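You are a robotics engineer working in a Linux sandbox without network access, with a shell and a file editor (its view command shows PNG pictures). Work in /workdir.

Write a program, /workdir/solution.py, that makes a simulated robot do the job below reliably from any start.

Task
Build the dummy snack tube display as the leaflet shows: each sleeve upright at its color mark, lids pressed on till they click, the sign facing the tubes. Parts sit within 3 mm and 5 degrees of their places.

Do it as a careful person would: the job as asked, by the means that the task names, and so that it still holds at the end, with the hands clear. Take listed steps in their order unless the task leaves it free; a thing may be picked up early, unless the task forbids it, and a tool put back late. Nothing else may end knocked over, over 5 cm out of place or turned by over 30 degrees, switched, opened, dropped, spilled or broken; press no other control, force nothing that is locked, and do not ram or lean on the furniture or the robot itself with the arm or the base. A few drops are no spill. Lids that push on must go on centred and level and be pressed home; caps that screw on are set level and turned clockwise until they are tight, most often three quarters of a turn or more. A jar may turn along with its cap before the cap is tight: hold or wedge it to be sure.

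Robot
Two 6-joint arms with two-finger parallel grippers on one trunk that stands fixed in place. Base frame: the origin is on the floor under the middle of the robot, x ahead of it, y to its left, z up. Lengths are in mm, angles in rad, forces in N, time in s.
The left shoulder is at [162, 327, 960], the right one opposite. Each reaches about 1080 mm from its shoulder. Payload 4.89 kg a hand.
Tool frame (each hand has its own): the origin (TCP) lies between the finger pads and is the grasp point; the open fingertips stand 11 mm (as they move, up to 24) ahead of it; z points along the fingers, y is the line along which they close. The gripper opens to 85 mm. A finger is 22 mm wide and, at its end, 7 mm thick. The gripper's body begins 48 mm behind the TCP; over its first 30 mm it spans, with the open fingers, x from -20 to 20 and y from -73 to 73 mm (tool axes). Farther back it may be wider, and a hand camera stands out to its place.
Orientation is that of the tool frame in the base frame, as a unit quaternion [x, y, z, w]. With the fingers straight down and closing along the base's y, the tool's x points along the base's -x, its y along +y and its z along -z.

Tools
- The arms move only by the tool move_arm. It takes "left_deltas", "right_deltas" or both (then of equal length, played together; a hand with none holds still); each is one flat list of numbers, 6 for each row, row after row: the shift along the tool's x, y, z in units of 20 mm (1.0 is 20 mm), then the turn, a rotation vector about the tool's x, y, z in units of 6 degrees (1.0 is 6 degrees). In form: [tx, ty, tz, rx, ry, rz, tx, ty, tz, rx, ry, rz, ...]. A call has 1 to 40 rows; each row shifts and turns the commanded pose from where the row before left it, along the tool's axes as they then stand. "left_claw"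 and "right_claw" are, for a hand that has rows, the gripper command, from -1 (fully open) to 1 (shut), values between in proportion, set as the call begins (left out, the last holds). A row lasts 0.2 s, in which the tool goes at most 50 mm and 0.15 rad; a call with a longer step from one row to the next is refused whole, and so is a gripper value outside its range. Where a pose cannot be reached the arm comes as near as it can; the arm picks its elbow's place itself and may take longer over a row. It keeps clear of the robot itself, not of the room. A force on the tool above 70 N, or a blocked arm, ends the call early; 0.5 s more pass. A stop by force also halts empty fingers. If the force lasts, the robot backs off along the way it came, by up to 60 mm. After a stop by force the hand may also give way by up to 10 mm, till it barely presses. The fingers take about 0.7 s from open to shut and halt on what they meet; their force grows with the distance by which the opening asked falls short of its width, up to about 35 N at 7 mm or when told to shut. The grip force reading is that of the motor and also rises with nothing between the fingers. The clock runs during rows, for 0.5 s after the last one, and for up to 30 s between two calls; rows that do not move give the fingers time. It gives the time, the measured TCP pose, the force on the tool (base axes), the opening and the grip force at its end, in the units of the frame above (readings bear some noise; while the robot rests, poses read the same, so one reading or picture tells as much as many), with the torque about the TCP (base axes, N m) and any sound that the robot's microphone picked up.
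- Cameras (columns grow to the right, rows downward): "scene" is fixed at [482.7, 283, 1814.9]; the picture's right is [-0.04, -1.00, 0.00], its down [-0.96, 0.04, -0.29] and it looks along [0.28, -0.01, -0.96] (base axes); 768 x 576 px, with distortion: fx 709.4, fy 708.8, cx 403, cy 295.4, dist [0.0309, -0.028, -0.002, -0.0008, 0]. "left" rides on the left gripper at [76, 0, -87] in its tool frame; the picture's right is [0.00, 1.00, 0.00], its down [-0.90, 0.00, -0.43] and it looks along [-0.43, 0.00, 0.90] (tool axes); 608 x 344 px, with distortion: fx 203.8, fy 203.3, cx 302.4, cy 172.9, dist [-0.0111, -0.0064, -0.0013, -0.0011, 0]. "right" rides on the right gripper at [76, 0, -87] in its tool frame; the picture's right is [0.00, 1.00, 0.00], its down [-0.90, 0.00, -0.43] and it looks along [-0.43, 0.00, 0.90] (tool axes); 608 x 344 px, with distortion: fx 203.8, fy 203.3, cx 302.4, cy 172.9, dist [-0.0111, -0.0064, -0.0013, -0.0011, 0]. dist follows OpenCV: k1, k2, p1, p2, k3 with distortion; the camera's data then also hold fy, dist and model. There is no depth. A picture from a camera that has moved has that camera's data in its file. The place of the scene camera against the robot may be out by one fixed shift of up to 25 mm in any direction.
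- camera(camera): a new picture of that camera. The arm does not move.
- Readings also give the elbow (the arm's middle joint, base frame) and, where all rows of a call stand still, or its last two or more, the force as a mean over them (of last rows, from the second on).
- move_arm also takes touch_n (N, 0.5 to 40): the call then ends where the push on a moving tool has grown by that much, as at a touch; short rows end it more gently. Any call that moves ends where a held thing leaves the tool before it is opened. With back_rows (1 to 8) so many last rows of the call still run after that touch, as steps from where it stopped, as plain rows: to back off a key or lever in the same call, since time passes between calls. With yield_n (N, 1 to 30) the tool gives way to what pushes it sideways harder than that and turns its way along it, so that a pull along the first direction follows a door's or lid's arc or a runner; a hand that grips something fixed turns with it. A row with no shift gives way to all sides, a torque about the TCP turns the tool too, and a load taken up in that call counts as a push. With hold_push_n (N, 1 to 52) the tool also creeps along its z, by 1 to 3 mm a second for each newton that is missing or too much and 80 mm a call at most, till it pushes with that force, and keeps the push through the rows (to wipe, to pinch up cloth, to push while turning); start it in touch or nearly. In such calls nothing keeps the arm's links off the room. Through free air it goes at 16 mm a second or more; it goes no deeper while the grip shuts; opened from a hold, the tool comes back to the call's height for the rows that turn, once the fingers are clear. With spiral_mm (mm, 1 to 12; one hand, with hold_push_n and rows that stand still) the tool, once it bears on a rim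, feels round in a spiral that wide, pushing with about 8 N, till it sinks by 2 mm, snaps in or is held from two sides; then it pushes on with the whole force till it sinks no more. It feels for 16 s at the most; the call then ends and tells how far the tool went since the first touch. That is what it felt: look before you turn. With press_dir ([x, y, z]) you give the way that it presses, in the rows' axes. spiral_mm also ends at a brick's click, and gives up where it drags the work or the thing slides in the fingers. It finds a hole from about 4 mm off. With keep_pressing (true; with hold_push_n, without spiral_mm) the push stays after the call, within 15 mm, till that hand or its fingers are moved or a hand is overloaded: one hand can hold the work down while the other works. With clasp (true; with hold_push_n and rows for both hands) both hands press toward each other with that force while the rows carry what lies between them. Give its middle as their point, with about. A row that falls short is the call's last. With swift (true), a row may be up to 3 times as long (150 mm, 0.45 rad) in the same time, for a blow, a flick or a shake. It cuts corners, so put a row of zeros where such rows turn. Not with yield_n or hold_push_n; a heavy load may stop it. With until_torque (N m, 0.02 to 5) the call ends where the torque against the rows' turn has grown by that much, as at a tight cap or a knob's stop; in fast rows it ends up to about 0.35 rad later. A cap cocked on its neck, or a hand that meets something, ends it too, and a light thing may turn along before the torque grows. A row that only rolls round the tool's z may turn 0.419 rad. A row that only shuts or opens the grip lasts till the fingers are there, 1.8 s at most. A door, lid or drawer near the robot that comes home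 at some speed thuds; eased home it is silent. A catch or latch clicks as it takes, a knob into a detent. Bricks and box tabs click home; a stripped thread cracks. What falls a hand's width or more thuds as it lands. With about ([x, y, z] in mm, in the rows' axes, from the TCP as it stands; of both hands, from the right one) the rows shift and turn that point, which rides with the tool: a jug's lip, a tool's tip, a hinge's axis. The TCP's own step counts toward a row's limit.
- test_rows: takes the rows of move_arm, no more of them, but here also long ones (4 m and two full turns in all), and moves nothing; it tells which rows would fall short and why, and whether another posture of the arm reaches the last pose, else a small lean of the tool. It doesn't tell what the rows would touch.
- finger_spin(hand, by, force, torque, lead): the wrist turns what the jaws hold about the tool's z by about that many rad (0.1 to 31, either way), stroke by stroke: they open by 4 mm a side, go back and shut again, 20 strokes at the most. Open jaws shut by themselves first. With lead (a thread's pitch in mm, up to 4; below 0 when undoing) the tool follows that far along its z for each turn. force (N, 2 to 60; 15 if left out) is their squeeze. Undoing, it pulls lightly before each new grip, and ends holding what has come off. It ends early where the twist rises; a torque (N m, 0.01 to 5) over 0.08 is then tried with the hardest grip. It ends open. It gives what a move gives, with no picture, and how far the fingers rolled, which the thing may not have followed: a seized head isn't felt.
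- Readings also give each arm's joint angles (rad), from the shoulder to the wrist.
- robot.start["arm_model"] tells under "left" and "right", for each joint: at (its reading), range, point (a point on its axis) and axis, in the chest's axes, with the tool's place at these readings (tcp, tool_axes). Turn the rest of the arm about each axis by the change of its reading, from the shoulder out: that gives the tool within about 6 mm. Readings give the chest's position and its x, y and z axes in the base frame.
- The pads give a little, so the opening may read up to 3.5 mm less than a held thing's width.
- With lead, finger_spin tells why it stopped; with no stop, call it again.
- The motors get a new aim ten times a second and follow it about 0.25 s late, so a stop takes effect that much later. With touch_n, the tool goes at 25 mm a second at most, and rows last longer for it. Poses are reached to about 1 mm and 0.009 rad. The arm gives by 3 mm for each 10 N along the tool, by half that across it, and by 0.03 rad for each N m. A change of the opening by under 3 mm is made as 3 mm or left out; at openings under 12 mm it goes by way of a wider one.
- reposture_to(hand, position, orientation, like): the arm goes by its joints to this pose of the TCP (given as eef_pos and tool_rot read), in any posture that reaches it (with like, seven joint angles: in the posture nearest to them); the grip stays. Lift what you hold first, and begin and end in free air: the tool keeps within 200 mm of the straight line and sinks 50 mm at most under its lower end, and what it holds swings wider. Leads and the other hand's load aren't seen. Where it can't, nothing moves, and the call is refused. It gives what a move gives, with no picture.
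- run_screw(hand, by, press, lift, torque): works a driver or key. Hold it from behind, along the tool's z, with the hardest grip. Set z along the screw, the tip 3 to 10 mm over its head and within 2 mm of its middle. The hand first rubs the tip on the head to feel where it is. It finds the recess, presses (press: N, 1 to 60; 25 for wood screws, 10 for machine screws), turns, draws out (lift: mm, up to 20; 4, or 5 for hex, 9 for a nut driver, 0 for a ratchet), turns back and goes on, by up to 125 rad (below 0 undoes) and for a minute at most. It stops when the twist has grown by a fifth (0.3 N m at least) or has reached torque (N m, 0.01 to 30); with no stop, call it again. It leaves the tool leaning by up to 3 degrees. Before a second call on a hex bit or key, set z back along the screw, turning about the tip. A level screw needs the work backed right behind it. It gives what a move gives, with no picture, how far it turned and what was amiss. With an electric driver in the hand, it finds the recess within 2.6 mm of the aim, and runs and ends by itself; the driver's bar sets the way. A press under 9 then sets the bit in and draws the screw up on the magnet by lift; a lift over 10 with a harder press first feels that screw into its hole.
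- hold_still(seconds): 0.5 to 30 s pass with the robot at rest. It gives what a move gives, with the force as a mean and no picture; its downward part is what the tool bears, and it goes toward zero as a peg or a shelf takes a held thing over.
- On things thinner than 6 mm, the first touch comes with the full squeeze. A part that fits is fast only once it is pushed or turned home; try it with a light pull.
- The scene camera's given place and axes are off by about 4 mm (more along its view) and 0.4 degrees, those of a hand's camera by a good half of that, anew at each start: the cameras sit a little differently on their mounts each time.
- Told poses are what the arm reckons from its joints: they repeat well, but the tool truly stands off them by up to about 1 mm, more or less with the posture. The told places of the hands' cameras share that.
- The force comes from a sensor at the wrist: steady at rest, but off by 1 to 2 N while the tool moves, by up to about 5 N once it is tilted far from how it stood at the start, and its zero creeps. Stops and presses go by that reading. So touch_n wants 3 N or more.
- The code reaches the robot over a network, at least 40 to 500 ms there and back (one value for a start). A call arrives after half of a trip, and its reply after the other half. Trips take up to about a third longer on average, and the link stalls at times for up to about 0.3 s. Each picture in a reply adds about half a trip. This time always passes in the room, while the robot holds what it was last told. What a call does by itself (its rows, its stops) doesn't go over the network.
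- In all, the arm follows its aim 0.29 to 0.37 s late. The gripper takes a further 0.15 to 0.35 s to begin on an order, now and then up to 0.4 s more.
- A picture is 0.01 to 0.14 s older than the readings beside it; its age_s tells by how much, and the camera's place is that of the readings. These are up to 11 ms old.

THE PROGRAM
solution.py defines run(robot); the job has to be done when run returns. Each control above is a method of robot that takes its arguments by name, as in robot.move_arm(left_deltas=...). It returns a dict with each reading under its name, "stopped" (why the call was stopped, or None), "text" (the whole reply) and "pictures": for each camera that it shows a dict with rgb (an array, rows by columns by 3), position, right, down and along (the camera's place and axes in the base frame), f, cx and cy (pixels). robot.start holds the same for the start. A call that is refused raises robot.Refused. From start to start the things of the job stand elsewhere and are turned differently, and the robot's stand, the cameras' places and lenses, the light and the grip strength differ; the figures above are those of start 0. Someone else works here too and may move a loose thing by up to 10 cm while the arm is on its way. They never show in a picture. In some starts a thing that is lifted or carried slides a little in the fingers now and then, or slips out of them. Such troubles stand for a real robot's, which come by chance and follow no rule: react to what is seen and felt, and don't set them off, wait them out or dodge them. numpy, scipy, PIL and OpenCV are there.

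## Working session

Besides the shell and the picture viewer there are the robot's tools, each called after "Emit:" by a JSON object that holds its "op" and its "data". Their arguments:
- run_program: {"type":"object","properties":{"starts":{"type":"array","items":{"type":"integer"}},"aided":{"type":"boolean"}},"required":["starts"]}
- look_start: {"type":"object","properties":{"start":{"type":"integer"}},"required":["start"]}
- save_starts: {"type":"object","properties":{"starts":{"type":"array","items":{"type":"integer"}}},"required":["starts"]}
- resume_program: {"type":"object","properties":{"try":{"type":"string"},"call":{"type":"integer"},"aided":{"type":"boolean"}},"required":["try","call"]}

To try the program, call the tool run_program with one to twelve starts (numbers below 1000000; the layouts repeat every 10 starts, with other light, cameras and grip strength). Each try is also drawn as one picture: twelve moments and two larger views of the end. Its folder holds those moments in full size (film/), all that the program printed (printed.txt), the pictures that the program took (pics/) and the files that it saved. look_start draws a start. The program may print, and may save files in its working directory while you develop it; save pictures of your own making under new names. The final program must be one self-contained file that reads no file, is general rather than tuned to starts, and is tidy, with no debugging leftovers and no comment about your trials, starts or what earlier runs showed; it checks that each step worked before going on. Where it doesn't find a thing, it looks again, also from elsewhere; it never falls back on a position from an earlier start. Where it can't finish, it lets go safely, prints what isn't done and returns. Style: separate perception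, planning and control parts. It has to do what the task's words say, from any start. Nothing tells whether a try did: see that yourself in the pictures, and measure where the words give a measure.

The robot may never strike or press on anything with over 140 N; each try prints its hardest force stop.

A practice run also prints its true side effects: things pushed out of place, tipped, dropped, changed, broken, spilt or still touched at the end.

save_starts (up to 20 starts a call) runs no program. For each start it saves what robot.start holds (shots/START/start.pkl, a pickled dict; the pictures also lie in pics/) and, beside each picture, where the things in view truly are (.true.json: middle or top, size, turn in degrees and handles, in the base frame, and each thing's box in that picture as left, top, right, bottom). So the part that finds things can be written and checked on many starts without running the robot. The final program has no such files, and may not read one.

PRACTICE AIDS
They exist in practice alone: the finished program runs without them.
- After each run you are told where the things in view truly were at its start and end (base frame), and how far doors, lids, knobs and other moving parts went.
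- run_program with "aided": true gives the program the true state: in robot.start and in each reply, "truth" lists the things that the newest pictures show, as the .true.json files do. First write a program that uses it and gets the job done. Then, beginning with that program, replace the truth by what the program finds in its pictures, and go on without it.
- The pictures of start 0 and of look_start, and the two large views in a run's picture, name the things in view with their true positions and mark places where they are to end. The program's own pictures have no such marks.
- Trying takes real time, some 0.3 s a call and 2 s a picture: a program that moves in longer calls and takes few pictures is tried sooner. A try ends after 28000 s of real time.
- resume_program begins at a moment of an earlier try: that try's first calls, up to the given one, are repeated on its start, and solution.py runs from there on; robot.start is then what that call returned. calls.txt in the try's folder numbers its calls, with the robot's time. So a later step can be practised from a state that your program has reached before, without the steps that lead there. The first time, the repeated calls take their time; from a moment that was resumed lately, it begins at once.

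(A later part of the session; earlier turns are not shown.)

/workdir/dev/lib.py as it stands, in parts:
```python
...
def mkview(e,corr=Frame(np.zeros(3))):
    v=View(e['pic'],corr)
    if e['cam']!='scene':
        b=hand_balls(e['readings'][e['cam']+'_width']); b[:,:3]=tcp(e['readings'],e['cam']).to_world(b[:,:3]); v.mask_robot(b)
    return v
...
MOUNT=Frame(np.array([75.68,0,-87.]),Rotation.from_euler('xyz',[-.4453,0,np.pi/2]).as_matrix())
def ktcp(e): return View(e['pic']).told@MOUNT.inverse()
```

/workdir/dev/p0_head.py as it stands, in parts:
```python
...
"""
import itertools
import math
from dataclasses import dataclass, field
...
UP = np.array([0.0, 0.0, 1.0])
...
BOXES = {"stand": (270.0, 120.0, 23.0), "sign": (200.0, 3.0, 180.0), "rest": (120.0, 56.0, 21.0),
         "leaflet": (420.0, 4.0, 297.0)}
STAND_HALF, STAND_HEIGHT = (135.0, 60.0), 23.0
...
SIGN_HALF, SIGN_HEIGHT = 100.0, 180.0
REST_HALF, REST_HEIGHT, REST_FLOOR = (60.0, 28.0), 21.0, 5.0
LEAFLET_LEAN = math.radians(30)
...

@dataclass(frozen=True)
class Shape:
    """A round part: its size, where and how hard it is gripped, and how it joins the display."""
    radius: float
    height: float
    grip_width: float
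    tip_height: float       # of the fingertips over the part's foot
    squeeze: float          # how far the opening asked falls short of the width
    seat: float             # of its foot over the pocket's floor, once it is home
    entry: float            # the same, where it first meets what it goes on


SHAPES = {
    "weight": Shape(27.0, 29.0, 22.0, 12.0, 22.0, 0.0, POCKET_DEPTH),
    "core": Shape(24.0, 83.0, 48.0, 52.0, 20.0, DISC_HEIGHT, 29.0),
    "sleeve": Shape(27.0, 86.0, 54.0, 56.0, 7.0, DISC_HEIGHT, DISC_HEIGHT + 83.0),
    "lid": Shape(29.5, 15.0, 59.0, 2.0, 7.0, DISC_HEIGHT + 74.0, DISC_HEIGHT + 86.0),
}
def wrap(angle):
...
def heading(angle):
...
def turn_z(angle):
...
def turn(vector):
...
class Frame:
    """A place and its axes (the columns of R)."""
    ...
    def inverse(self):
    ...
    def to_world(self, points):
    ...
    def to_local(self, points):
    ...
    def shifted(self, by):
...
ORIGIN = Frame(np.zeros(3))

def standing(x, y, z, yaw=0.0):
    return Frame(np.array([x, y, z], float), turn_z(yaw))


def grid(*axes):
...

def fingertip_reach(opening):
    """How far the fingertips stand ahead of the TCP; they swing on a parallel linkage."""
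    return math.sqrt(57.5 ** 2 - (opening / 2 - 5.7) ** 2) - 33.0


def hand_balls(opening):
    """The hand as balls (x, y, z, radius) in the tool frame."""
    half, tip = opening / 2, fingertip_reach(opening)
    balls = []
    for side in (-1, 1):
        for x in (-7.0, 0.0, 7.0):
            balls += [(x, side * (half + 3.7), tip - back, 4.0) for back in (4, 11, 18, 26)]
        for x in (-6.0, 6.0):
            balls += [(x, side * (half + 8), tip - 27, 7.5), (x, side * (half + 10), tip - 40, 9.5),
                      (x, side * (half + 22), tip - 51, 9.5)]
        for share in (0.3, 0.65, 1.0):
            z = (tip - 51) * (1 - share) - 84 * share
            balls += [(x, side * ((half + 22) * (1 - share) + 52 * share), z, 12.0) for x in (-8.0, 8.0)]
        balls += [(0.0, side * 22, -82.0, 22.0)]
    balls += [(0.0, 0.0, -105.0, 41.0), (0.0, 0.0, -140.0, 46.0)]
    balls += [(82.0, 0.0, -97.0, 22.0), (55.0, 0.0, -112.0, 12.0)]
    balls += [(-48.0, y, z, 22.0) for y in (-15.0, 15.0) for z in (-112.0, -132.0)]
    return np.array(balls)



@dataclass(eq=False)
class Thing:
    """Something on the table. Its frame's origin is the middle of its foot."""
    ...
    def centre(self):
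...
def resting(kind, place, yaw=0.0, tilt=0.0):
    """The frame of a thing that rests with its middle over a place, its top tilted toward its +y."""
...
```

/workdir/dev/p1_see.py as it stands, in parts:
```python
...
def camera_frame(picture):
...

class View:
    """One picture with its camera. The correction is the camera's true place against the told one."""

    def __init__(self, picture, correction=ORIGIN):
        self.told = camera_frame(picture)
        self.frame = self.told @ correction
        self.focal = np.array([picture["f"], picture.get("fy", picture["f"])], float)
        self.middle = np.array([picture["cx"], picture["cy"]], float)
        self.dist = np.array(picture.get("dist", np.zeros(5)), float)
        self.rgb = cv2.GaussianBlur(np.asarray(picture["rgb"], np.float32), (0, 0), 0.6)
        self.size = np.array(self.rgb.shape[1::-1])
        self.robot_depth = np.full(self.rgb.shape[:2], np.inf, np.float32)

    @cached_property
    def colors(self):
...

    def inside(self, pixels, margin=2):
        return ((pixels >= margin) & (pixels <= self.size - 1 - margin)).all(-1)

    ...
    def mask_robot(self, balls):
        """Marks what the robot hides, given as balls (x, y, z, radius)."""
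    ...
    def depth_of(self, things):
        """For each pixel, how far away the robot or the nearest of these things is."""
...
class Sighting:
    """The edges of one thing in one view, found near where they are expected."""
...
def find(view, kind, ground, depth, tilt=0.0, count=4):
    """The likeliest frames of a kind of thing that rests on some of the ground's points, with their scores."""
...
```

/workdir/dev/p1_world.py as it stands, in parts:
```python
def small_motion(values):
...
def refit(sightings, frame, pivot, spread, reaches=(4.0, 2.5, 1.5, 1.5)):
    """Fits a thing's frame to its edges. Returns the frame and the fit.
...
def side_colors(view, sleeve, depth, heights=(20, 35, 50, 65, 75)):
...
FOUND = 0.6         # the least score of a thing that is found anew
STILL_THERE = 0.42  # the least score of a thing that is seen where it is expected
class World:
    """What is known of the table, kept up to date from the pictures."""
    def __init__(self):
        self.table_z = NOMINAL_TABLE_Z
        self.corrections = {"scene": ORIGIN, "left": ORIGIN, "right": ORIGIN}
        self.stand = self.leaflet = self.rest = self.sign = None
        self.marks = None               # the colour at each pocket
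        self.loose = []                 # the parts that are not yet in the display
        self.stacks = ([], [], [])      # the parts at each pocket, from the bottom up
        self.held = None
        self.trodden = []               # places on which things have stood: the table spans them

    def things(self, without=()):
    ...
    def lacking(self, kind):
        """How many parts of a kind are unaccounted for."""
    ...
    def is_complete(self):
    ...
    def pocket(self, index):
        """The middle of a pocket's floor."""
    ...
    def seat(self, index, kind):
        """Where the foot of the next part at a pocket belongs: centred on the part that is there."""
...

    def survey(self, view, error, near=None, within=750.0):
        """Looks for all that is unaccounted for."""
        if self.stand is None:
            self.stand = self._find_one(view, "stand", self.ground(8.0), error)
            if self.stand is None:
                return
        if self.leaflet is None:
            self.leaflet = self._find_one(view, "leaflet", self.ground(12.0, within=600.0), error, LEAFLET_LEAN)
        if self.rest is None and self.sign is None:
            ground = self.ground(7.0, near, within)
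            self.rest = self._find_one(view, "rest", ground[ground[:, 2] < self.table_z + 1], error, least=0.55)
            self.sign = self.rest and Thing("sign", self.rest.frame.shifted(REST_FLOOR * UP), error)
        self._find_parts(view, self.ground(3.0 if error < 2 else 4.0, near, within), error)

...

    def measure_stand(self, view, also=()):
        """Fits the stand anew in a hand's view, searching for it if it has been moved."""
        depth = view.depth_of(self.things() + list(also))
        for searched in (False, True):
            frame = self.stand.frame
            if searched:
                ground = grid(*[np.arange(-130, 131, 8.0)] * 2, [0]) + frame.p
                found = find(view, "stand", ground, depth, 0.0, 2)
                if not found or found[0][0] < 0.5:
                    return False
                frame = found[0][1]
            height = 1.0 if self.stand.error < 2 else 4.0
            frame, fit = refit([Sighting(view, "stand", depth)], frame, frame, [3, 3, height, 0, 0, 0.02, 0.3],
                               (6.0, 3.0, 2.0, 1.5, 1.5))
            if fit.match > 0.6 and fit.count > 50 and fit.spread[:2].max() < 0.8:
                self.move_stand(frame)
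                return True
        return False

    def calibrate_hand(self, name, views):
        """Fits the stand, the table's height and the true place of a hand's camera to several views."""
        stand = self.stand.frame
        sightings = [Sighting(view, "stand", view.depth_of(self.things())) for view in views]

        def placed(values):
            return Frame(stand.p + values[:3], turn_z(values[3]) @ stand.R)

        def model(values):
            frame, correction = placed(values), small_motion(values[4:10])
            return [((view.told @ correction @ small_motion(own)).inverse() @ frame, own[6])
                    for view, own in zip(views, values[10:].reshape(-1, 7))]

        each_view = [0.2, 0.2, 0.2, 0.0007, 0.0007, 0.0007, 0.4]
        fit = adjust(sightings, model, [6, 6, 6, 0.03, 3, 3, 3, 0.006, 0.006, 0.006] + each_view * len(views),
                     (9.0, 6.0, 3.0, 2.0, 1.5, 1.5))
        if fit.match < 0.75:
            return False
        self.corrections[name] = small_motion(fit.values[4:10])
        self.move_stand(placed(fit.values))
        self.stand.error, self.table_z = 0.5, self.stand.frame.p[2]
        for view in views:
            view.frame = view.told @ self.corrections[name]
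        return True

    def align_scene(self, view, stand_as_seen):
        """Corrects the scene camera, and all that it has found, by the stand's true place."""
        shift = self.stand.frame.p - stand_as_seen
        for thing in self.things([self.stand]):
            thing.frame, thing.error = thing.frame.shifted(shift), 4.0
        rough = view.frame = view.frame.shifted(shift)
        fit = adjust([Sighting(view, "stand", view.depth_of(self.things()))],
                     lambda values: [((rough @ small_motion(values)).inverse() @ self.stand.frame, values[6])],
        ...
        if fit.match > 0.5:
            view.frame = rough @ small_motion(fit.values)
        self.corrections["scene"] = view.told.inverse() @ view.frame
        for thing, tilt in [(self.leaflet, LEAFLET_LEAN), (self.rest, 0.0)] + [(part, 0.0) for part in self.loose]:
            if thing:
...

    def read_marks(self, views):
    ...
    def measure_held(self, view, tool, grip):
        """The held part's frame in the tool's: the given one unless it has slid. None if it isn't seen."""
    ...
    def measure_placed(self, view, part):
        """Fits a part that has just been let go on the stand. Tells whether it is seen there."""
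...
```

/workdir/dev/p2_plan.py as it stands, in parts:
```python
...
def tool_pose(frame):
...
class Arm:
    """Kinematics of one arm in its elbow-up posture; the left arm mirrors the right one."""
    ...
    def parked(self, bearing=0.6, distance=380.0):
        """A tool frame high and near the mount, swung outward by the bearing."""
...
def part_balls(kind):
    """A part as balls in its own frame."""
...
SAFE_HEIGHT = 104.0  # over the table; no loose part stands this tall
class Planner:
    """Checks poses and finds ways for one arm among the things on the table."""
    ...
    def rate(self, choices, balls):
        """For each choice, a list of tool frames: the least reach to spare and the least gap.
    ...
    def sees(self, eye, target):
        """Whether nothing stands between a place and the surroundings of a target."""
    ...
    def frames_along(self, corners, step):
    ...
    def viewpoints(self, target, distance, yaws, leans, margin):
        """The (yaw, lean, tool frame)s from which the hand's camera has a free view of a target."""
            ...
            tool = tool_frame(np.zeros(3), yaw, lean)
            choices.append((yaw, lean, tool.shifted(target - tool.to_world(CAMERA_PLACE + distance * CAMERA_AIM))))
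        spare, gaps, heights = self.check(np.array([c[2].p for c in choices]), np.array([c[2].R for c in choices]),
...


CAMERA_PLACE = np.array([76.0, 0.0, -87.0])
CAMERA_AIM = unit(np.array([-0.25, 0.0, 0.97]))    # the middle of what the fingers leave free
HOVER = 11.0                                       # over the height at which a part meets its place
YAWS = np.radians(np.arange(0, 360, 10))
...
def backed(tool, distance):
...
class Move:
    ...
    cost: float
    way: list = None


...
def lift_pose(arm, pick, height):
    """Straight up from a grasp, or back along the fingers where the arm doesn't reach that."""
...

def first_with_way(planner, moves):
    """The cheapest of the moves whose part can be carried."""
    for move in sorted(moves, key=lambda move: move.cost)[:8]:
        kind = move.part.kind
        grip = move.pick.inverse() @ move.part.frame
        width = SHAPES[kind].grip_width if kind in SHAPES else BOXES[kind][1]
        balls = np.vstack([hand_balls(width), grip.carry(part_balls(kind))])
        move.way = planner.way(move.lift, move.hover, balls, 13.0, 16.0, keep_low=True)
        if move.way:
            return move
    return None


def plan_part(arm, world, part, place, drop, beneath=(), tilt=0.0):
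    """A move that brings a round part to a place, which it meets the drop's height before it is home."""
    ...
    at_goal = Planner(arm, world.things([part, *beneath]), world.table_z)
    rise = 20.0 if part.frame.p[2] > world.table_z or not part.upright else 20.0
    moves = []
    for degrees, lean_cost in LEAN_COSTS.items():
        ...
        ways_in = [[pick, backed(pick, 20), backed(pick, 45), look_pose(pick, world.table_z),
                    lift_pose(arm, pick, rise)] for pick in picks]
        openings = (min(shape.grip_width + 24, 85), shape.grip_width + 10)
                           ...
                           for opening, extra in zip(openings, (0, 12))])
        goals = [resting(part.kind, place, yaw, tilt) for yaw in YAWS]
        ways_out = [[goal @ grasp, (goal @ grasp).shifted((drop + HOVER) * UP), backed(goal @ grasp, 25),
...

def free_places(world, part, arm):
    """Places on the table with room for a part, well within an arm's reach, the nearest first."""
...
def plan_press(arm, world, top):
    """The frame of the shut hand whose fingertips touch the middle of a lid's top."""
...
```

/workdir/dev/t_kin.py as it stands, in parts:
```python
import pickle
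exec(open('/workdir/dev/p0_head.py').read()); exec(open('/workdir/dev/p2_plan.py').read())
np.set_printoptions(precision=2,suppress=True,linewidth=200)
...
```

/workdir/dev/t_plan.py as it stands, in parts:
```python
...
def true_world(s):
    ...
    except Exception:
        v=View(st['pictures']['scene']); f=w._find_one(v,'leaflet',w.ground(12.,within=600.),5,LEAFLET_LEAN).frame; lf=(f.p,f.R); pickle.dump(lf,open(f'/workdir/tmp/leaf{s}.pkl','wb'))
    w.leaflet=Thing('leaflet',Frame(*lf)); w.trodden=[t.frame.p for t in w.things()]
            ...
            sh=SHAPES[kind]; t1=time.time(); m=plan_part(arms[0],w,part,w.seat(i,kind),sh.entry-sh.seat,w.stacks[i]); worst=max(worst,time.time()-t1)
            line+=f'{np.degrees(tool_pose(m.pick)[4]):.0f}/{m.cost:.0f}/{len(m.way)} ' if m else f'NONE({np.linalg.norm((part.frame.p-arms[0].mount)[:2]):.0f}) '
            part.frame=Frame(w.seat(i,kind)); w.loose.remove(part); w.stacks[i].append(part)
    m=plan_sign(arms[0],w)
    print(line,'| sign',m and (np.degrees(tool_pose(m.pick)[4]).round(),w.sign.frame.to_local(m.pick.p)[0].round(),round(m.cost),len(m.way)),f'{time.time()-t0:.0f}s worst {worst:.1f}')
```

```bash
cd /workdir/dev; python3 - <<'E'
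import re
def sub(f,a,b,n=1):
    s=open(f).read(); assert s.count(a)>=1,(f,a); open(f,'w').write(s.replace(a,b) if n==0 else s.replace(a,b,n))
# camera calibration as one object
sub('p1_see.py','''class View:
    """One picture with its camera. The correction is the camera's true place against the told one."""

    def __init__(self, picture, correction=ORIGIN):
        self.told = camera_frame(picture)
        self.frame = self.told @ correction
''','''@dataclass
class Calibration:
    """A camera's true frame in the told one, and by how much what it shows may still be out."""
    slack: float
    correction: Frame = ORIGIN


class View:
    """One picture with its camera."""

    def __init__(self, picture, calibration):
        self.told, self.calibration = camera_frame(picture), calibration
        self.frame = self.told @ calibration.correction
''')
sub('p1_see.py','''    def inside(self, pixels, margin=2):''','''    def error(self, places):
        """How well this picture tells the place of what stands there."""
        rays = self.frame.p - places
        return self.calibration.slack + 0.7 * (rays ** 2).sum(-1) / (self.focal[0] * np.maximum(rays[..., 2], 10))

    def inside(self, pixels, margin=2):''')
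f='p1_world.py'
sub(f,'''self.corrections = {"scene": ORIGIN, "left": ORIGIN, "right": ORIGIN}''','''self.cameras = {"scene": Calibration(30.0), "left": Calibration(2.5), "right": Calibration(2.5)}''')
s=open(f).read()
a=s.index('    def survey(self'); b=s.index('    def measure_stand(')
s=s[:a]+'''    def survey(self, view, near=None, within=750.0):
        """Looks for all that is unaccounted for."""
        if self.stand is None:
            self.stand = self._find_one(view, "stand", self.ground(8.0))
            if self.stand is None:
                return
        if self.leaflet is None:
            self.leaflet = self._find_one(view, "leaflet", self.ground(12.0, within=600.0), LEAFLET_LEAN)
        if self.rest is None and self.sign is None:
            ground = self.ground(7.0, near, within)
            self.rest = self._find_one(view, "rest", ground[ground[:, 2] < self.table_z + 1], least=0.55)
            self.sign = self.rest and Thing("sign", self.rest.frame.shifted(REST_FLOOR * UP), self.rest.error)
        self._find_parts(view, self.ground(4.0, near, within))

    def _find_one(self, view, kind, ground, tilt=0.0, least=0.65):
        found = find(view, kind, ground, view.depth_of(self.things()), tilt, 3)
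        return Thing(kind, found[0][1], view.error(found[0][1].p)) if found and found[0][0] > least else None

    def _find_parts(self, view, ground):
        depth = view.depth_of(self.things())
        ground = ground[view.error(ground) < view.calibration.slack + 4.5]
        found = [(score, Thing(kind, frame, view.error(frame.p) + 1)) for kind in SHAPES if self.lacking(kind)
                 for score, frame in find(view, kind, ground, depth, 0.0, self.lacking(kind) + 4)]
        for score, part in sorted(found, key=lambda pair: -pair[0]):
            crowded = any(thing.distance(part.centre) < 8 for thing in self.things())
            if score > FOUND and self.lacking(part.kind) and not crowded:
                self.loose.append(part)
                self.measure(view, part)
                self.trodden.append(part.frame.p)

    # ---- following what is known

    def measure(self, view, part):
        """Fits a resting part anew. Tells whether it is there, or None if too little of it is in sight."""
        depth, error = view.depth_of(self.things([part])), view.error(part.frame.p)
        if rate(view, part.kind, part.frame, depth)[1] < 0.45:
            return None
        slack = 1.5 * max(min(part.error, 5.0), min(error, 5.0)) + 1
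        pixels = slack * view.focal[0] / np.linalg.norm(part.centre - view.frame.p)
        frame, _ = refit([Sighting(view, part.kind, depth)], part.frame, Frame(part.centre),
                         [slack, slack, 0, 0, 0, 0 if part.upright else 0.1, 0], (np.clip(pixels, 3, 7), 2.5, 1.5, 1.5))
        score, share = rate(view, part.kind, frame, depth)
        if score < STILL_THERE:
            return False if share > 0.75 and score < 0.3 else None
        if error <= part.error + 0.3 or np.linalg.norm(frame.p - part.frame.p) > slack:
            part.frame, part.error = frame, error
        if part.kind == "sleeve":
            part.votes = part.votes + side_colors(view, part, depth)
        return True

    def review(self, view):
        """Checks the loose parts that are well in sight and looks for those that are gone. Returns those seen."""
        seen, gone = [], []
        for part in self.loose:
            near = part is not self.held and view.error(part.frame.p) < view.calibration.slack + 4
            there = self.measure(view, part) if near else None
            if there is not None:
                (seen if there else gone).append(part)
        for part in gone:
            self.lose(part)
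        for part in gone:
            self._find_parts(view, self.ground(3.0, part.centre, 150.0))
        return seen

    def lose(self, part):
        """Takes note that a loose part is no longer where it was."""
        self.loose.remove(part)
        self.last_seen = part.centre
        if part is self.held:
            self.held = None

'''+s[b:]
s=s.replace('''        self.corrections[name] = small_motion(fit.values[4:10])
''','''        self.cameras[name] = Calibration(0.0, small_motion(fit.values[4:10]))
''').replace('''            view.frame = view.told @ self.corrections[name]
''','''            view.frame, view.calibration = view.told @ self.cameras[name].correction, self.cameras[name]
''').replace('''        self.corrections["scene"] = view.told.inverse() @ view.frame
''','''        self.cameras["scene"] = view.calibration = Calibration(2.0, view.told.inverse() @ view.frame)
''').replace('''        self.held = None
        self.trodden''','''        self.held = None
        self.last_seen = None           # the place of the part that was last missed
        self.trodden''')
open(f,'w').write(s)
f='p2_plan.py'
sub(f,'''    rise = 20.0 if part.frame.p[2] > world.table_z or not part.upright else 20.0
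''','')
sub(f,'lift_pose(arm, pick, rise)] for pick in picks]','lift_pose(arm, pick, LIFT)] for pick in picks]')
sub(f,'''CAMERA_PLACE = np.array([76.0, 0.0, -87.0])
''','''LIFT = 20.0
''')
sub(f,'''        goals = [resting(part.kind''','''        taking += [20.0 * (not planner.sees(pick.to_world(HAND_CAMERA.p), part.centre)) for pick in picks]
        goals = [resting(part.kind''')
sub(f,'CAMERA_PLACE','HAND_CAMERA.p',0)
sub('p0_head.py','''def standing(''','''def standing(''')
sub('p0_head.py','''def fingertip_reach(opening):''','''HAND_CAMERA = Frame(np.array([75.7, 0.0, -87.0]), turn([0, -0.4453, 0]) @ turn_z(np.pi / 2))    # in the tool frame


def fingertip_reach(opening):''')
sub('p0_head.py','''    return np.array(balls)



''','''    return np.array(balls)


''')
sub('lib.py','''    v=View(e['pic'],corr)''','''    v=View(e['pic'],corr if isinstance(corr,Calibration) else Calibration(0.,corr))''')
sub('lib.py','''def ktcp(e): return View(e['pic']).told@''','''def ktcp(e): return camera_frame(e['pic'])@''')
sub('t_plan.py',"View(st['pictures']['scene'])","View(st['pictures']['scene'],Calibration(5.))")
sub('t_plan.py',"w.ground(12.,within=600.),5,LEAFLET_LEAN","w.ground(12.,within=600.),LEAFLET_LEAN")
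E
cat > p3_ctl.py <<'E'


# ======================================================================================
# Control
# ======================================================================================

class Trouble(Exception):
    """A step did not go as planned."""


class Lost(Trouble):
    """The held part has left the fingers."""


def angle_between(a, b):
    return Rotation.from_matrix(a.R.T @ b.R).magnitude()


class Hand:
    """Moves one hand and keeps its readings.

    Rows count from the commanded pose, which the robot doesn't tell; the aim keeps track of it.
    The camera's told place is steadier than the told tool pose, so each picture trims the latter.
    """

    def __init__(self, rig, name):
        self.rig, self.name = rig, name
        self.arm = Arm(name, rig.robot.start)
        self.trim, self.falls_short = ORIGIN, False
        self.aim = self.frame
        mount = self.frame.inverse() @ camera_frame(rig.robot.start["pictures"][name])
        usual = np.linalg.norm(mount.p - HAND_CAMERA.p) < 3 and angle_between(mount, HAND_CAMERA) < 0.01
        self.mount = HAND_CAMERA if usual else mount

    def _reading(self, key):
        return self.rig.readings[f"{self.name}_{key}"]

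    @property
    def frame(self):
        """The tool's measured frame."""
        return Frame(self.trim.p + self._reading("eef_pos"),
                     self.trim.R @ Rotation.from_quat(self._reading("tool_rot")).as_matrix())

    @property
    def force(self):
        return np.array(self._reading("contact_force"), float)

    @property
    def opening(self):
        return float(self._reading("width"))

    def picture(self):
        picture = self.rig.picture(self.name)
        seen, told = camera_frame(picture) @ self.mount.inverse(), self.frame
        self.trim = Frame(self.trim.p + seen.p - told.p, seen.R @ told.R.T @ self.trim.R)
        if not self.falls_short:
            twist = Rotation.from_matrix(seen.R @ self.aim.R.T).as_rotvec()
            play = np.linalg.norm(twist) < 0.02     # the joints' play evens out over several pictures
            self.aim = Frame(seen.p, turn((0.15 if play else 1.0) * twist) @ self.aim.R)
        return picture

    def _call(self, rows, **options):
        options[f"{self.name}_deltas"] = [float(value) for value in np.ravel(rows)]
        self.rig.readings = self.rig.robot.move_arm(**options)
        self.falls_short = "out of reach" in self.rig.readings["text"]
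        return self.rig.readings["stopped"]

    def follow(self, frames, rest=0, opening=None, **options):
        """Runs through tool frames, one a row, then rests for some rows.

        Tells whether the touch that was asked for ended it. Any other stop is trouble.
        """
        rows = []
        for frame in frames:
            step = self.aim.inverse() @ frame
            rows.append(np.r_[step.p / 20, Rotation.from_matrix(step.R).as_rotvec() / math.radians(6)])
            self.aim = frame
        rows += [np.zeros(6)] * rest
        if opening is not None:
            options[f"{self.name}_claw"] = float(np.clip(1 - opening / 42.5, -1, 1))
        for first in range(0, len(rows), 40):
            stopped = self._call(rows[first:first + 40], **options)
            if stopped:
                self.aim = Frame(self.frame.p, (self.aim if angle_between(self.aim, self.frame) < 0.02 else self.frame).R)
                if "as much as was asked" in stopped:
                    return True
                raise (Lost if "left the tool" in stopped else Trouble)(stopped)
        return False

    def line(self, goal, step=20.0, **options):
        """Goes straight to a tool frame."""
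        start = self.aim
        spin = Rotation.from_matrix(start.R.T @ goal.R).as_rotvec()
        count = max(1, math.ceil(max(np.linalg.norm(goal.p - start.p) / step, np.linalg.norm(spin) / (step / 200))))
        shares = np.arange(1, count + 1) / count
        return self.follow([Frame(start.p + s * (goal.p - start.p), start.R @ turn(s * spin)) for s in shares], **options)

    def shift(self, by, **options):
        return self.line(self.aim.shifted(by), **options)

    def grip(self, opening):
        """Sets the fingers' opening and waits for them."""
        self.follow([], rest=3, opening=opening)
        return self.opening

    def push_down(self, force, rows=6):
        self.follow([], rest=rows, hold_push_n=force, press_dir=[float(value) for value in -self.aim.R[2]])


class Rig:
    """The robot: its newest readings and its two hands."""

    def __init__(self, robot):
        self.robot, self.readings = robot, robot.start
        self.hands = [Hand(self, name) for name in ("left", "right")]

    def picture(self, camera):
        return self.robot.camera(camera=camera)["pictures"][camera]

    def heard(self, *sounds):
        lines = [line for line in self.readings["text"].splitlines() if "heard" in line]
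        return any(sound in line for line in lines for sound in sounds)
E
cat > p4_job.py <<'E'


# ======================================================================================
# The job
# ======================================================================================

CALIBRATION_VIEWS = ((0.0, 0.0, 260), (0.0, 0.25, 215), (0.8, 0.0, 195), (1.6, 0.0, 240), (2.5, 0.0, 205),
                     (0.0, -0.4, 215), (-1.6, -0.4, 215), (-1.6, 0.0, 240))     # yaw, lean, distance
HOPS = [np.zeros(3)] * 2 + [radius * heading(angle) for radius, count in ((1.4, 6), (2.8, 8))
                            for angle in np.arange(count) * 2 * np.pi / count]


class Changed(Trouble):
    """Things are not as they were when the step was planned; nothing has been touched."""


class Job:
    """Takes the leaflet's steps one by one, checking each."""

    def __init__(self, robot):
        self.rig, self.world = Rig(robot), World()
        self.hand, self.helper = self.rig.hands
        self.clicked = set()
        self.sign_home = False

    # ---- looking

    def look(self, hand):
        view = View(hand.picture(), self.world.cameras[hand.name])
        view.mask_robot(hand.frame.carry(hand_balls(hand.opening)))
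        return view

    def look_from_above(self):
        view = View(self.rig.picture("scene"), self.world.cameras["scene"])
        for hand in self.rig.hands:
            view.mask_robot(np.vstack([hand.arm.balls(hand.frame), hand.frame.carry(hand_balls(hand.opening))]))
        return view

    def look_at(self, hand, target, distance, yaw=None, lean=0.0, margin=25.0):
        """A view of a place, from about this yaw and lean or else as the hand stands. None if there is no way."""
        pose = tool_pose(hand.aim)
        yaw = pose[3] if yaw is None else yaw
        choices = self.planner(hand).viewpoints(target, distance, yaw + YAWS, lean + np.arange(-4, 5) * 0.2, margin)
        choices.sort(key=lambda choice: abs(wrap(choice[0] - yaw)) + 3 * abs(choice[1] - lean))
        for _, _, tool in choices[:3]:
            if self.travel(hand, tool, margin=margin - 5):
                return self.look(hand)
        return None

    def get_bearings(self):
        """Finds the things, and the true places of the cameras against the stand."""
        world = self.world
        for bearing in (0.6, 1.1, 0.1):
            for hand in self.rig.hands:
                self.park(hand, bearing)
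            scene = self.look_from_above()
            world.survey(scene)
            if world.stand and world.sign:
                break
        if world.stand is None:
            raise Trouble("the stand is not in sight")
        self.hand, self.helper = sorted(self.rig.hands,
                                        key=lambda hand: np.linalg.norm(hand.arm.mount - world.stand.frame.p))
        self.park(self.helper)
        hand, as_seen = self.hand, world.stand.frame.p
        outward = math.atan2(*(as_seen - hand.arm.mount)[1::-1])
        views = (self.look_at(hand, as_seen, 330, outward + yaw, margin=55.0) for yaw in (0.0, 0.8, -0.8))
        if not any(view and world.measure_stand(view) for view in views):
            raise Trouble("the hand's camera doesn't find the stand")
        world.align_scene(scene, as_seen)
        as_seen = world.stand.frame.p
        views = [self.look_at(hand, as_seen + STAND_HEIGHT * UP, distance, outward + hand.arm.mirror[1] * yaw, lean)
                 for yaw, lean, distance in CALIBRATION_VIEWS]
        views = [view for view in views if view]
        if len(views) < 4 or not world.calibrate_hand(hand.name, views) or not world.read_marks(views):
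            raise Trouble("the views of the stand don't agree")
        world.align_scene(scene, as_seen)
        for view in views:
            world.review(view)
            world.survey(view)

    def search(self):
        """Looks for what is unaccounted for: from above, then with the hands from more and more places."""
        world = self.world
        for hand in self.rig.hands:
            self.park(hand)
        scene = self.look_from_above()
        world.review(scene)
        world.survey(scene)
        for target, yaw in search_targets(world, self.hand.arm):
            if world.is_complete():
                break
            view = self.look_at(self.hand, target, 300, yaw)
            if view:
                world.review(view)
                world.survey(view)

    # ---- moving

    def planner(self, hand, without=()):
        return Planner(hand.arm, self.world.things(without), self.world.table_z)

    def travel(self, hand, goal, opening=None, margin=20.0):
        """Takes an empty hand to a tool frame, over all loose parts. Tells whether there is a way."""
        planner = self.planner(hand)
        balls = np.vstack([hand_balls(width) for width in {hand.opening, hand.opening if opening is None else opening}])
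        floor = SAFE_HEIGHT if self.world.sign else SIGN_HEIGHT + 40
        way = planner.way(hand.aim, goal, balls, margin, floor)
        if way:
            hand.follow(planner.frames_along(way, 38.0), rest=2, opening=opening)
        return bool(way)

    def go(self, hand, goal, opening=None):
        if not self.travel(hand, goal, opening) and not self.travel(hand, goal, opening, margin=9.0):
            raise Trouble("there is no free way")

    def park(self, hand, bearing=0.6):
        goal = hand.arm.parked(bearing)
        if np.linalg.norm(goal.p - hand.frame.p) > 20:
            self.go(hand, goal, 85.0)

    def back_off(self, hand, distance=60.0):
        hand.line(backed(hand.aim, distance), step=15.0, rest=2)

    # ---- handling a round part

    def take(self, hand, move):
        """Grips a part, lifts it and carries it over its goal. Returns its frame in the tool's."""
        world, part, shape = self.world, move.part, SHAPES[move.part.kind]
        planned, color = part.frame.p, part.color
        self.go(hand, move.look, move.opening)
        if part not in world.review(self.look(hand)):
            if part in world.loose:
                world.lose(part)
            raise Changed(f"the {part.kind} is not where it was")
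        pick = move.pick.shifted(part.frame.p - planned)
        spare, gap = self.planner(hand, [part]).rate([[pick, backed(pick, 20), backed(pick, 45)]], hand_balls(move.opening))
        if part.color != color or spare[0] < 0 or gap[0] < 2:
            raise Changed(f"the {part.kind} needs another grasp")
        if hand.line(pick, touch_n=8, rest=1):
            raise Trouble(f"the fingers met something on their way to the {part.kind}")
        if world.measure(self.look(hand), part) is False:
            self.back_off(hand)
            world.lose(part)
            raise Changed(f"the {part.kind} is no longer there")
        pick = move.pick.shifted(part.frame.p - planned)
        if np.linalg.norm(pick.p - hand.frame.p) > 1.2:
            hand.shift(pick.p - hand.frame.p, touch_n=8)
        if not -7 < hand.grip(shape.grip_width - shape.squeeze) - shape.grip_width < 3:
            raise Trouble(f"the grip on the {part.kind} failed")
        view = self.look(hand)
        part.frame = part.frame.shifted(-hand.frame.to_local(part.frame.p)[1] * hand.frame.R[:, 1])
        world.measure(view, part)
        grip = hand.frame.inverse() @ part.frame
        world.held = part
        self.carry(hand, grip, lift_pose(hand.arm, hand.aim, LIFT), move.hover)
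        return grip

    def carry(self, hand, grip, lift, hover):
        planner = self.planner(hand)
        way = carrying_way(planner, self.world.held.kind, grip, lift, hover)
        if way is None:
            raise Trouble(f"there is no way for the {self.world.held.kind}")
        hand.line(lift, step=7.0)
        hand.follow(planner.frames_along(way, 22.0), rest=2)

    def line_up(self, hand, grip, index, offset):
        """Brings the held part upright and just over its seat. Returns its frame in the tool's, as seen there."""
        world, part = self.world, self.world.held
        shape = SHAPES[part.kind]
        for _ in range(5):
            view = self.look(hand)
            grip = world.measure_held(view, hand.frame, grip)
            if grip is None:
                raise Trouble(f"the {part.kind} is not seen in the fingers")
            part.frame = hand.frame @ grip
            if not world.measure_stand(view, [part]):
                raise Trouble("the stand is not where it was")
            error = world.seat(index, part.kind) + offset + (shape.entry - shape.seat + 3.5) * UP - part.frame.p
            if np.linalg.norm(error[:2]) > 12:
                raise Trouble("the stand has been moved")
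            if part.frame.tilt > 0.025:
                level = np.cross(part.frame.R[:, 2], UP)
                hand.line(hand.aim.turned(level, part.frame.p).shifted(error + 5 * UP), step=8.0, rest=2)
            elif np.linalg.norm(error[:2]) > 0.6 or abs(error[2]) > 2.5:
                hand.shift(error, step=6.0, rest=2)
            else:
                break
        hand.aim = hand.aim.shifted(np.r_[error[:2], 0]) if np.linalg.norm(error[:2]) <= 0.6 else hand.aim
        return grip

    def insert(self, hand, grip, index):
        """Lowers the held part onto its seat, lifting and aiming anew where it lands on a rim."""
        world, part = self.world, self.world.held
        shape = SHAPES[part.kind]

        def height():
            return (hand.frame @ grip).p[2] - world.seat(index, part.kind)[2]

        for number, offset in enumerate(HOPS):
            grip = self.line_up(hand, grip, index, offset)
            hand.shift(-(height() + 4) * UP, step=3.0 if shape.entry - shape.seat < 30 else 4.5, touch_n=5)
            if part.kind == "lid" and number and height() > 2.5:
                hand.push_down(10)
            if height() < 2.5:
                part.frame = Frame(np.r_[(hand.frame @ grip).p[:2], world.seat(index, part.kind)[2]])
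                return
            hand.line(Frame(hand.frame.p + (shape.entry - shape.seat + 4 - height()) * UP, hand.aim.R), step=6.0, rest=2)
        raise Trouble(f"the {part.kind} doesn't go home")

    def release(self, hand):
        part, self.world.held = self.world.held, None
        hand.grip(SHAPES[part.kind].grip_width + 12)
        self.back_off(hand)

    # ---- the leaflet's steps

    def add_part(self, kind):
        """Adds one part of a kind to a pocket that lacks it."""
        world, hand, shape = self.world, self.hand, SHAPES[kind]
        if not any(part.kind == kind for part in world.loose):
            self.search()
        for part in world.loose:
            if part.kind == kind == "sleeve" and part.color is None:
                view = self.look_at(hand, part.centre, 210)
                if view:
                    world.measure(view, part)
        for part, index in pairings(world, kind):
            move = plan_part(hand.arm, world, part, world.seat(index, kind), shape.entry - shape.seat, world.stacks[index])
            if move:
                break
        else:
            raise Trouble(f"no {kind} can be taken")
        self.insert(hand, self.take(hand, move), index)
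        self.release(hand)
        view = self.look(hand)
        world.measure_stand(view, [part])
        there = world.measure_placed(view, part)
        if not there or np.linalg.norm(part.frame.p - world.pocket(index) - shape.seat * UP) > 2.8:
            world.lose(part)
            raise Trouble(f"the {kind} doesn't sit right")
        world.loose.remove(part)
        world.stacks[index].append(part)

    def press_lid(self, index):
        world, hand = self.world, self.hand
        tool = plan_press(hand.arm, world, world.stacks[index][-1].frame.p + SHAPES["lid"].height * UP)
        if tool is None:
            raise Trouble("the lid can't be reached")
        self.go(hand, tool.shifted(30 * UP), 0.0)
        self.look(hand)
        hand.line(tool.shifted(6 * UP), step=12.0)
        if not hand.line(tool.shifted(-6 * UP), step=3.0, touch_n=4) or abs(hand.frame.p[2] - tool.p[2]) > 4:
            raise Trouble("the lid is not felt where it belongs")
        for force in (30, 40, 50):
            hand.push_down(force)
            if self.rig.heard("snap", "click"):
                self.clicked.add(index)
                break
        hand.shift((30 + force) * UP, step=12.0, rest=2)
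        self.look(hand)
        if index not in self.clicked:
            raise Trouble("the lid doesn't click")

    def add_sign(self):
        raise Trouble("not written")

    def next_step(self):
        """The name and the action of the first step that is not done, or None."""
        world = self.world
        if world.marks is None:
            return "finding the things", self.get_bearings
        for index, stack in enumerate(world.stacks):
            if len(stack) == len(SHAPES) and index not in self.clicked:
                return f"pressing the lid at the {world.marks[index]} mark", lambda: self.press_lid(index)
        for level, kind in enumerate(SHAPES):
            count = sum(len(stack) > level for stack in world.stacks)
            if count < len(world.stacks):
                return f"{kind} {count + 1}", lambda: self.add_part(kind)
        return None if self.sign_home else ("the sign", self.add_sign)

    def recover(self, trouble):
        world = self.world
        for hand in self.rig.hands:
            if np.linalg.norm(hand.arm.parked().p - hand.frame.p) > 20 and not isinstance(trouble, Changed):
                if world.held:
                    world.lose(world.held)
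                hand.grip(min(hand.opening + 14, 85))
                self.back_off(hand)
                self.look(hand)
                self.search()

    def run(self):
        failures = collections.Counter()
        while step := self.next_step():
            name, action = step
            try:
                action()
            except Trouble as trouble:
                failures[name] += 1
                print(f"{name}: {trouble}")
                if failures[name] > 3:
                    break
                self.recover(trouble)
        for hand in self.rig.hands:
            self.park(hand)


def run(robot):
    Job(robot).run()
E
python3 - <<'E'
def sub(f,a,b,n=1):
    s=open(f).read(); assert s.count(a)>=1,(f,a); open(f,'w').write(s.replace(a,b) if n==0 else s.replace(a,b,n))
f='/workdir/dev/p2_plan.py'
sub(f,'''def first_with_way(planner, moves):
    """The cheapest of the moves whose part can be carried."""
    for move in sorted(moves, key=lambda move: move.cost)[:8]:
        kind = move.part.kind
        grip = move.pick.inverse() @ move.part.frame
        width = SHAPES[kind].grip_width if kind in SHAPES else BOXES[kind][1]
        balls = np.vstack([hand_balls(width), grip.carry(part_balls(kind))])
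        move.way = planner.way(move.lift, move.hover, balls, 13.0, 16.0, keep_low=True)
        if move.way:
            return move
    return None
''','''def carrying_way(planner, kind, grip, start, goal, margin=11.0):
    width = SHAPES[kind].grip_width if kind in SHAPES else BOXES[kind][1]
    balls = np.vstack([hand_balls(width), grip.carry(part_balls(kind))])
    return planner.way(start, goal, balls, margin, 16.0, keep_low=True)


def first_with_way(planner, moves):
    """The cheapest of the moves whose part can be carried."""
    for move in sorted(moves, key=lambda move: move.cost)[:8]:
        if carrying_way(planner, move.part.kind, move.pick.inverse() @ move.part.frame, move.lift, move.hover, 14.0):
            return move
    return None
''')
sub(f,'''    way: list = None
''','')
sub(f,'''def free_places(''','''def pairings(world, kind):
    """The (part, pocket)s that may come next, those with short ways first."""
    pockets = [index for index, stack in enumerate(world.stacks) if len(stack) == list(SHAPES).index(kind)]
    pairs = [(part, index) for part in world.loose for index in pockets
             if part.kind == kind and (kind != "sleeve" or part.color == world.marks[index])]
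    along = world.stand.frame.R[:, 0]
    return sorted(pairs, key=lambda pair: world.stand.distance(pair[0].centre) + 40 * (pair[1] != 1)
                  + 0.3 * abs((pair[0].centre - world.pocket(pair[1])) @ along))


def search_targets(world, arm):
    """Places for a hand's camera to look at, each with the hand's yaw: first where a part was last seen."""
    middle = world.stand.frame.p
    first = middle if world.last_seen is None else np.r_[world.last_seen[:2], world.table_z]
    others = sorted(middle + grid((-110, 130), (-480, -240, 0, 240, 480), [0]), key=lambda p: np.linalg.norm(p - first))
    for place, turned in [(first, 0.0), (first, 1.2), (first, -1.2)] + [(place, 0.0) for place in others]:
        yield place, math.atan2(*(place - arm.mount)[1::-1]) + turned


def free_places(''')
sub('/workdir/dev/p0_head.py','import itertools\n','import collections\nimport itertools\n')
sub('/workdir/dev/t_plan.py','/{len(m.way)} ',' ')
sub('/workdir/dev/t_plan.py',',len(m.way))',')')
E
cat > dbg.py <<'E'


# ---------------------------------------------------------------- dev only
import pickle, time, builtins, sys, traceback
np.set_printoptions(precision=1, suppress=True, linewidth=220)
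_trace = open('trace.txt', 'w')
def print(*a, **k):
    builtins.print('!!', *a, file=_trace, flush=True); builtins.print(*a)
def dbg(*a):
    builtins.print(*a, file=_trace, flush=True)
class D:
    log = []; job = None; truth = []; t0 = time.process_time()
def _caller():
    names = [f.name for f in traceback.extract_stack()[:-2] if hasattr(Job, f.name) and f.name not in ('run', 'look', 'look_from_above', 'go', 'travel')]
    return '/'.join(names[-2:])
_call0 = Hand._call
def _call(h, rows, **options):
    out = _call0(h, rows, **options); r = h.rig.readings
    o = ' '.join(f"{k.split('_')[0] if 'claw' not in k else 'open'}={round((1 - v) * 42.5) if 'claw' in k else v}" for k, v in options.items() if k != 'press_dir')
    extra = [l for l in r['text'].split('\n') if not l.startswith(('left_', 'right_', 'chest', 'time_s', 'left joints', 'right joints', 'stopped'))]
    e = Rotation.from_matrix(h.frame.R @ h.aim.R.T).as_rotvec() * 1000
    dbg(f" . {r['time_s']} {_caller()} {h.name[0]} n{len(rows)} {o} p{h.frame.p} e{h.frame.p - h.aim.p} r{e.round(0).astype(int)} F{h.force} w{h.opening}", 'TOUCH' if 'as much as' in (out or '') else (out or '')[:150], extra or '')
    return out
Hand._call = _call
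def _picture(rig, camera):
    reply = rig.robot.camera(camera=camera); p = dict(reply['pictures'][camera]); D.truth = reply.get('truth') or []
    p['rgb'] = cv2.imencode('.jpg' if D.jpg else '.png', np.asarray(p['rgb']), [cv2.IMWRITE_JPEG_QUALITY, 97] if D.jpg else [cv2.IMWRITE_PNG_COMPRESSION, 1])[1]
    D.log.append(dict(tag=_caller(), cam=camera, pic=p, truth=D.truth, world=pickle.dumps(_plain(D.job.world)), readings={k: v for k, v in rig.readings.items() if k not in ('pictures', 'text', 'truth', 'arm_model')}))
    dbg(f" # {len(D.log) - 1} {camera} {_caller()} cpu {time.process_time() - D.t0:.0f}")
    for t in D.truth:
        key = t['name']; c = np.array(t['centre'], float)
        if t.get('tilt', 0) > 8 and key != 'leaflet': dbg('   TILTED', key, c, t['tilt'])
    return reply['pictures'][camera]
D.jpg = False
Rig.picture = _picture
def _plain(o):
    if isinstance(o, (list, tuple)): return [_plain(v) for v in o]
    if isinstance(o, dict): return {k: _plain(v) for k, v in o.items()}
    if isinstance(o, (World, Thing, Frame, Calibration)): return dict({k: _plain(v) for k, v in vars(o).items()}, _type=type(o).__name__, _id=id(o))
    return o
NAMES = {'weight': 'weight', 'core': 'core', 'sleeve': 'sleeve', 'lid': 'lid', 'sign': 'display sign', 'stand': 'stand', 'rest': 'rest'}
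def terr(kind, centre):
    c = [t for t in D.truth if t['name'].endswith(NAMES.get(kind, '?'))]
    if not c: return ''
    t = min(c, key=lambda t: np.linalg.norm(np.array(t['centre']) - centre))
    return f"err{centre - np.array(t['centre'])} tilt {t.get('tilt')}"
def _wrap(cls, name, show):
    f = getattr(cls, name)
    def g(*a, **k):
        t = time.process_time(); out = f(*a, **k); s = show(out, *a, **k)
        if s: dbg(f"   {name} {s}" + (f" ({time.process_time() - t:.0f}s)" if time.process_time() - t > 2 else ''))
        return out
    setattr(cls, name, g)
def _things(w): return ' '.join(f"{t.kind[:2]}{(t.color or '')[:1]}({t.centre[0]:.0f},{t.centre[1]:.0f}{'' if t.upright else ',t%.0f' % np.degrees(t.frame.tilt)})" for t in w.things())
_wrap(World, 'survey', lambda o, w, *a, **k: ('complete ' if w.is_complete() else 'LACKING ') + (_things(w) if D.__dict__.get('last') != (n := len(w.things())) else '') + (setattr(D, 'last', len(w.things())) or ''))
_wrap(World, 'measure', lambda o, w, v, p: (f"{p.kind} {p.centre} {o} e{p.error:.1f} {terr(p.kind, p.centre)}" if o is False or sys._getframe(2).f_code.co_name == 'take' else ''))
_wrap(World, 'measure_stand', lambda o, w, *a: f"{o} {w.stand.frame.p} {np.degrees(w.stand.frame.yaw):.2f} {terr('stand', w.stand.centre)}")
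_wrap(World, 'calibrate_hand', lambda o, w, n, v: f"{o} n{len(v)} z{w.table_z:.1f} {w.cameras[n].correction.p}")
_wrap(World, 'read_marks', lambda o, *a: str(o))
_wrap(World, 'measure_held', lambda o, w, v, tool, g: 'NONE' if o is None else (('same' if o is g else f"SLID {o.p - g.p} {np.degrees(angle_between(o, g)):.1f}") + ' ' + terr(w.held.kind, Thing(w.held.kind, tool @ o).centre)))
_wrap(World, 'measure_placed', lambda o, w, v, p: f"{o} {w.stand.frame.to_local(p.frame.p)} {terr(p.kind, p.centre)}")
_wrap(World, 'measure_sign', lambda o, w, v: f"{o} {w.sign.centre} yaw {np.degrees(w.sign.frame.yaw):.1f} tilt {np.degrees(w.sign.frame.tilt):.1f} {terr('sign', w.sign.centre)}")
_take0 = Job.take
def _take(job, hand, move):
    dbg(f"== {move.part.kind} {move.part.color or ''} {move.part.centre} yaw/lean {np.degrees(tool_pose(move.pick)[3:5])} to {np.degrees(tool_pose(move.hover)[3]):.0f} cost {move.cost:.0f}")
    return _take0(job, hand, move)
Job.take = _take
def run(robot):
    D.job = Job(robot)
    try:
        D.job.run()
    except Exception:
        print(traceback.format_exc())
    finally:
        pickle.dump(D.log, open('log.pkl', 'wb'))
        builtins.print(f"t={D.job.rig.readings['time_s']:.0f} cpu={time.process_time() - D.t0:.0f} pics={len(D.log)}")
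E
cat > build.sh <<'E'
cd /workdir/dev
cat p0_head.py p1_see.py p1_world.py p2_plan.py p3_ctl.py p4_job.py > ../solution.py
for f in "$@"; do cat $f >> ../solution.py; done
python3 -c "import ast;ast.parse(open('/workdir/solution.py').read())" && (python3 -m pyflakes ../solution.py 2>/dev/null | head)
E
sh build.sh dbg.py; python3 -c "
exec(open('/workdir/dev/lib.py').read()); print(HAND_CAMERA.R-MOUNT.R)"; tail -c 200 p0_head.py; echo; python3 -m pyflakes --version; df -h /workdir | tail -1; du -sh /workdir/runs
```

```text
[[-0. -0. -0.]
 [ 0. -0. -0.]
 [ 0. -0.  0.]]
op tilted toward its +y."""
    thing = Thing(kind, Frame(np.zeros(3), turn_z(yaw) @ turn([-tilt, 0, 0])))
    return thing.frame.shifted(place - np.r_[thing.centre[:2], thing.surface()[:, 2].min()])

/dev/vda        252G  2.1G   80G   3% /
636M	/workdir/runs
python3.13: No module named pyflakes
```

Emit:
{"op": "run_program", "data": {"starts": [20], "aided": true}}

```text
start 20: the program ran to its end; ended at 21 s after 6 calls; force stops 0; side effects: none; picture: runs/009_start20/film.png
truly, at the start (base frame, mm): display stand middle [809.0, 293.0, 751.0], turned -88.0 degrees; ballast weight middle [704.0, 99.0, 754.0], turned -179.0 degrees; wooden core middle [752.0, 489.0, 781.0], turned -59.0 degrees; green sleeve middle [754.0, 579.0, 783.0], turned 65.0 degrees; ballast weight middle [944.0, 350.0, 754.0], turned -56.0 degrees; wooden core middle [664.0, 391.0, 781.0], turned 46.0 degrees; pink sleeve middle [843.0, 582.0, 783.0], turned 11.0 degrees; ballast weight middle [680.0, 253.0, 754.0], turned 141.0 degrees; wooden core middle [870.0, 480.0, 781.0], turned 95.0 degrees; blue sleeve middle [668.0, 620.0, 783.0], turned -111.0 degrees; display sign middle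 [830.0, -108.0, 835.0], turned -162.0 degrees; tube lid middle [673.0, -7.0, 747.0], turned 149.0 degrees; tube lid middle [857.0, 92.0, 747.0], turned 74.0 degrees; tube lid middle [975.0, 64.0, 747.0], turned 166.0 degrees; sign rest middle [829.0, -105.0, 750.0], turned -72.0 degrees
truly, at the end (base frame, mm): display stand middle [809.0, 293.0, 751.0], turned -88.0 degrees; ballast weight middle [704.0, 99.0, 754.0], turned -179.0 degrees; wooden core middle [752.0, 489.0, 781.0], turned -59.0 degrees; green sleeve middle [754.0, 579.0, 783.0], turned 65.0 degrees; ballast weight middle [944.0, 350.0, 754.0], turned -56.0 degrees; wooden core middle [664.0, 391.0, 781.0], turned 46.0 degrees; pink sleeve middle [843.0, 582.0, 783.0], turned 11.0 degrees; ballast weight middle [680.0, 253.0, 754.0], turned 141.0 degrees; wooden core middle [870.0, 480.0, 781.0], turned 95.0 degrees; blue sleeve middle [668.0, 620.0, 783.0], turned -111.0 degrees; display sign middle [830.0, -108.0, 835.0], turned -162.0 degrees; tube lid middle [673.0, -7.0, 747.0], turned 149.0 degrees; tube lid middle [857.0, 92.0, 747.0], turned 74.0 degrees; tube lid middle [975.0, 64.0, 747.0], turned 166.0 degrees
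finding the things: the hand's camera doesn't find the stand
finding the things: the hand's camera doesn't find the stand
finding the things: the hand's camera doesn't find the stand
finding the things: the hand's camera doesn't find the stand
t=9 cpu=10 pics=4
```

```bash
cd /workdir/dev; sed -i 's/margin=55.0)/margin=FAR)/' p4_job.py; sh build.sh dbg.py; cat ../runs/009_start20/trace.txt | head -12
```

```text
 . 2.1 get_bearings/park l n6 open=85 p[ 373.3  634.5 1099.9] e[-0.3 -0.2 -0.1] r[ 0  0 -2] F[ 0.  -0.4  0. ] w85.1  
 . 8.6 get_bearings/park r n27 open=85 p[ 373.7 -634.4 1099.7] e[ 0.1  0.1 -0.3] r[0 0 0] F[-0.3  0.5 -0.4] w85.1  
 # 0 scene get_bearings cpu 0
   survey complete st(808,292) le(1090,366,t30) re(827,-102) si(827,-102) li(673,-3) li(855,94) li(971,66) slp(843,576) co(666,390) slg(754,573) co(753,486) slb(670,614) we(704,101) co(868,477) we(941,348) we(681,253) (9s)
!! finding the things: the hand's camera doesn't find the stand
 # 1 scene get_bearings cpu 9
   survey complete 
!! finding the things: the hand's camera doesn't find the stand
 # 2 scene get_bearings cpu 9
   survey complete 
!! finding the things: the hand's camera doesn't find the stand
 # 3 scene get_bearings cpu 10
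```

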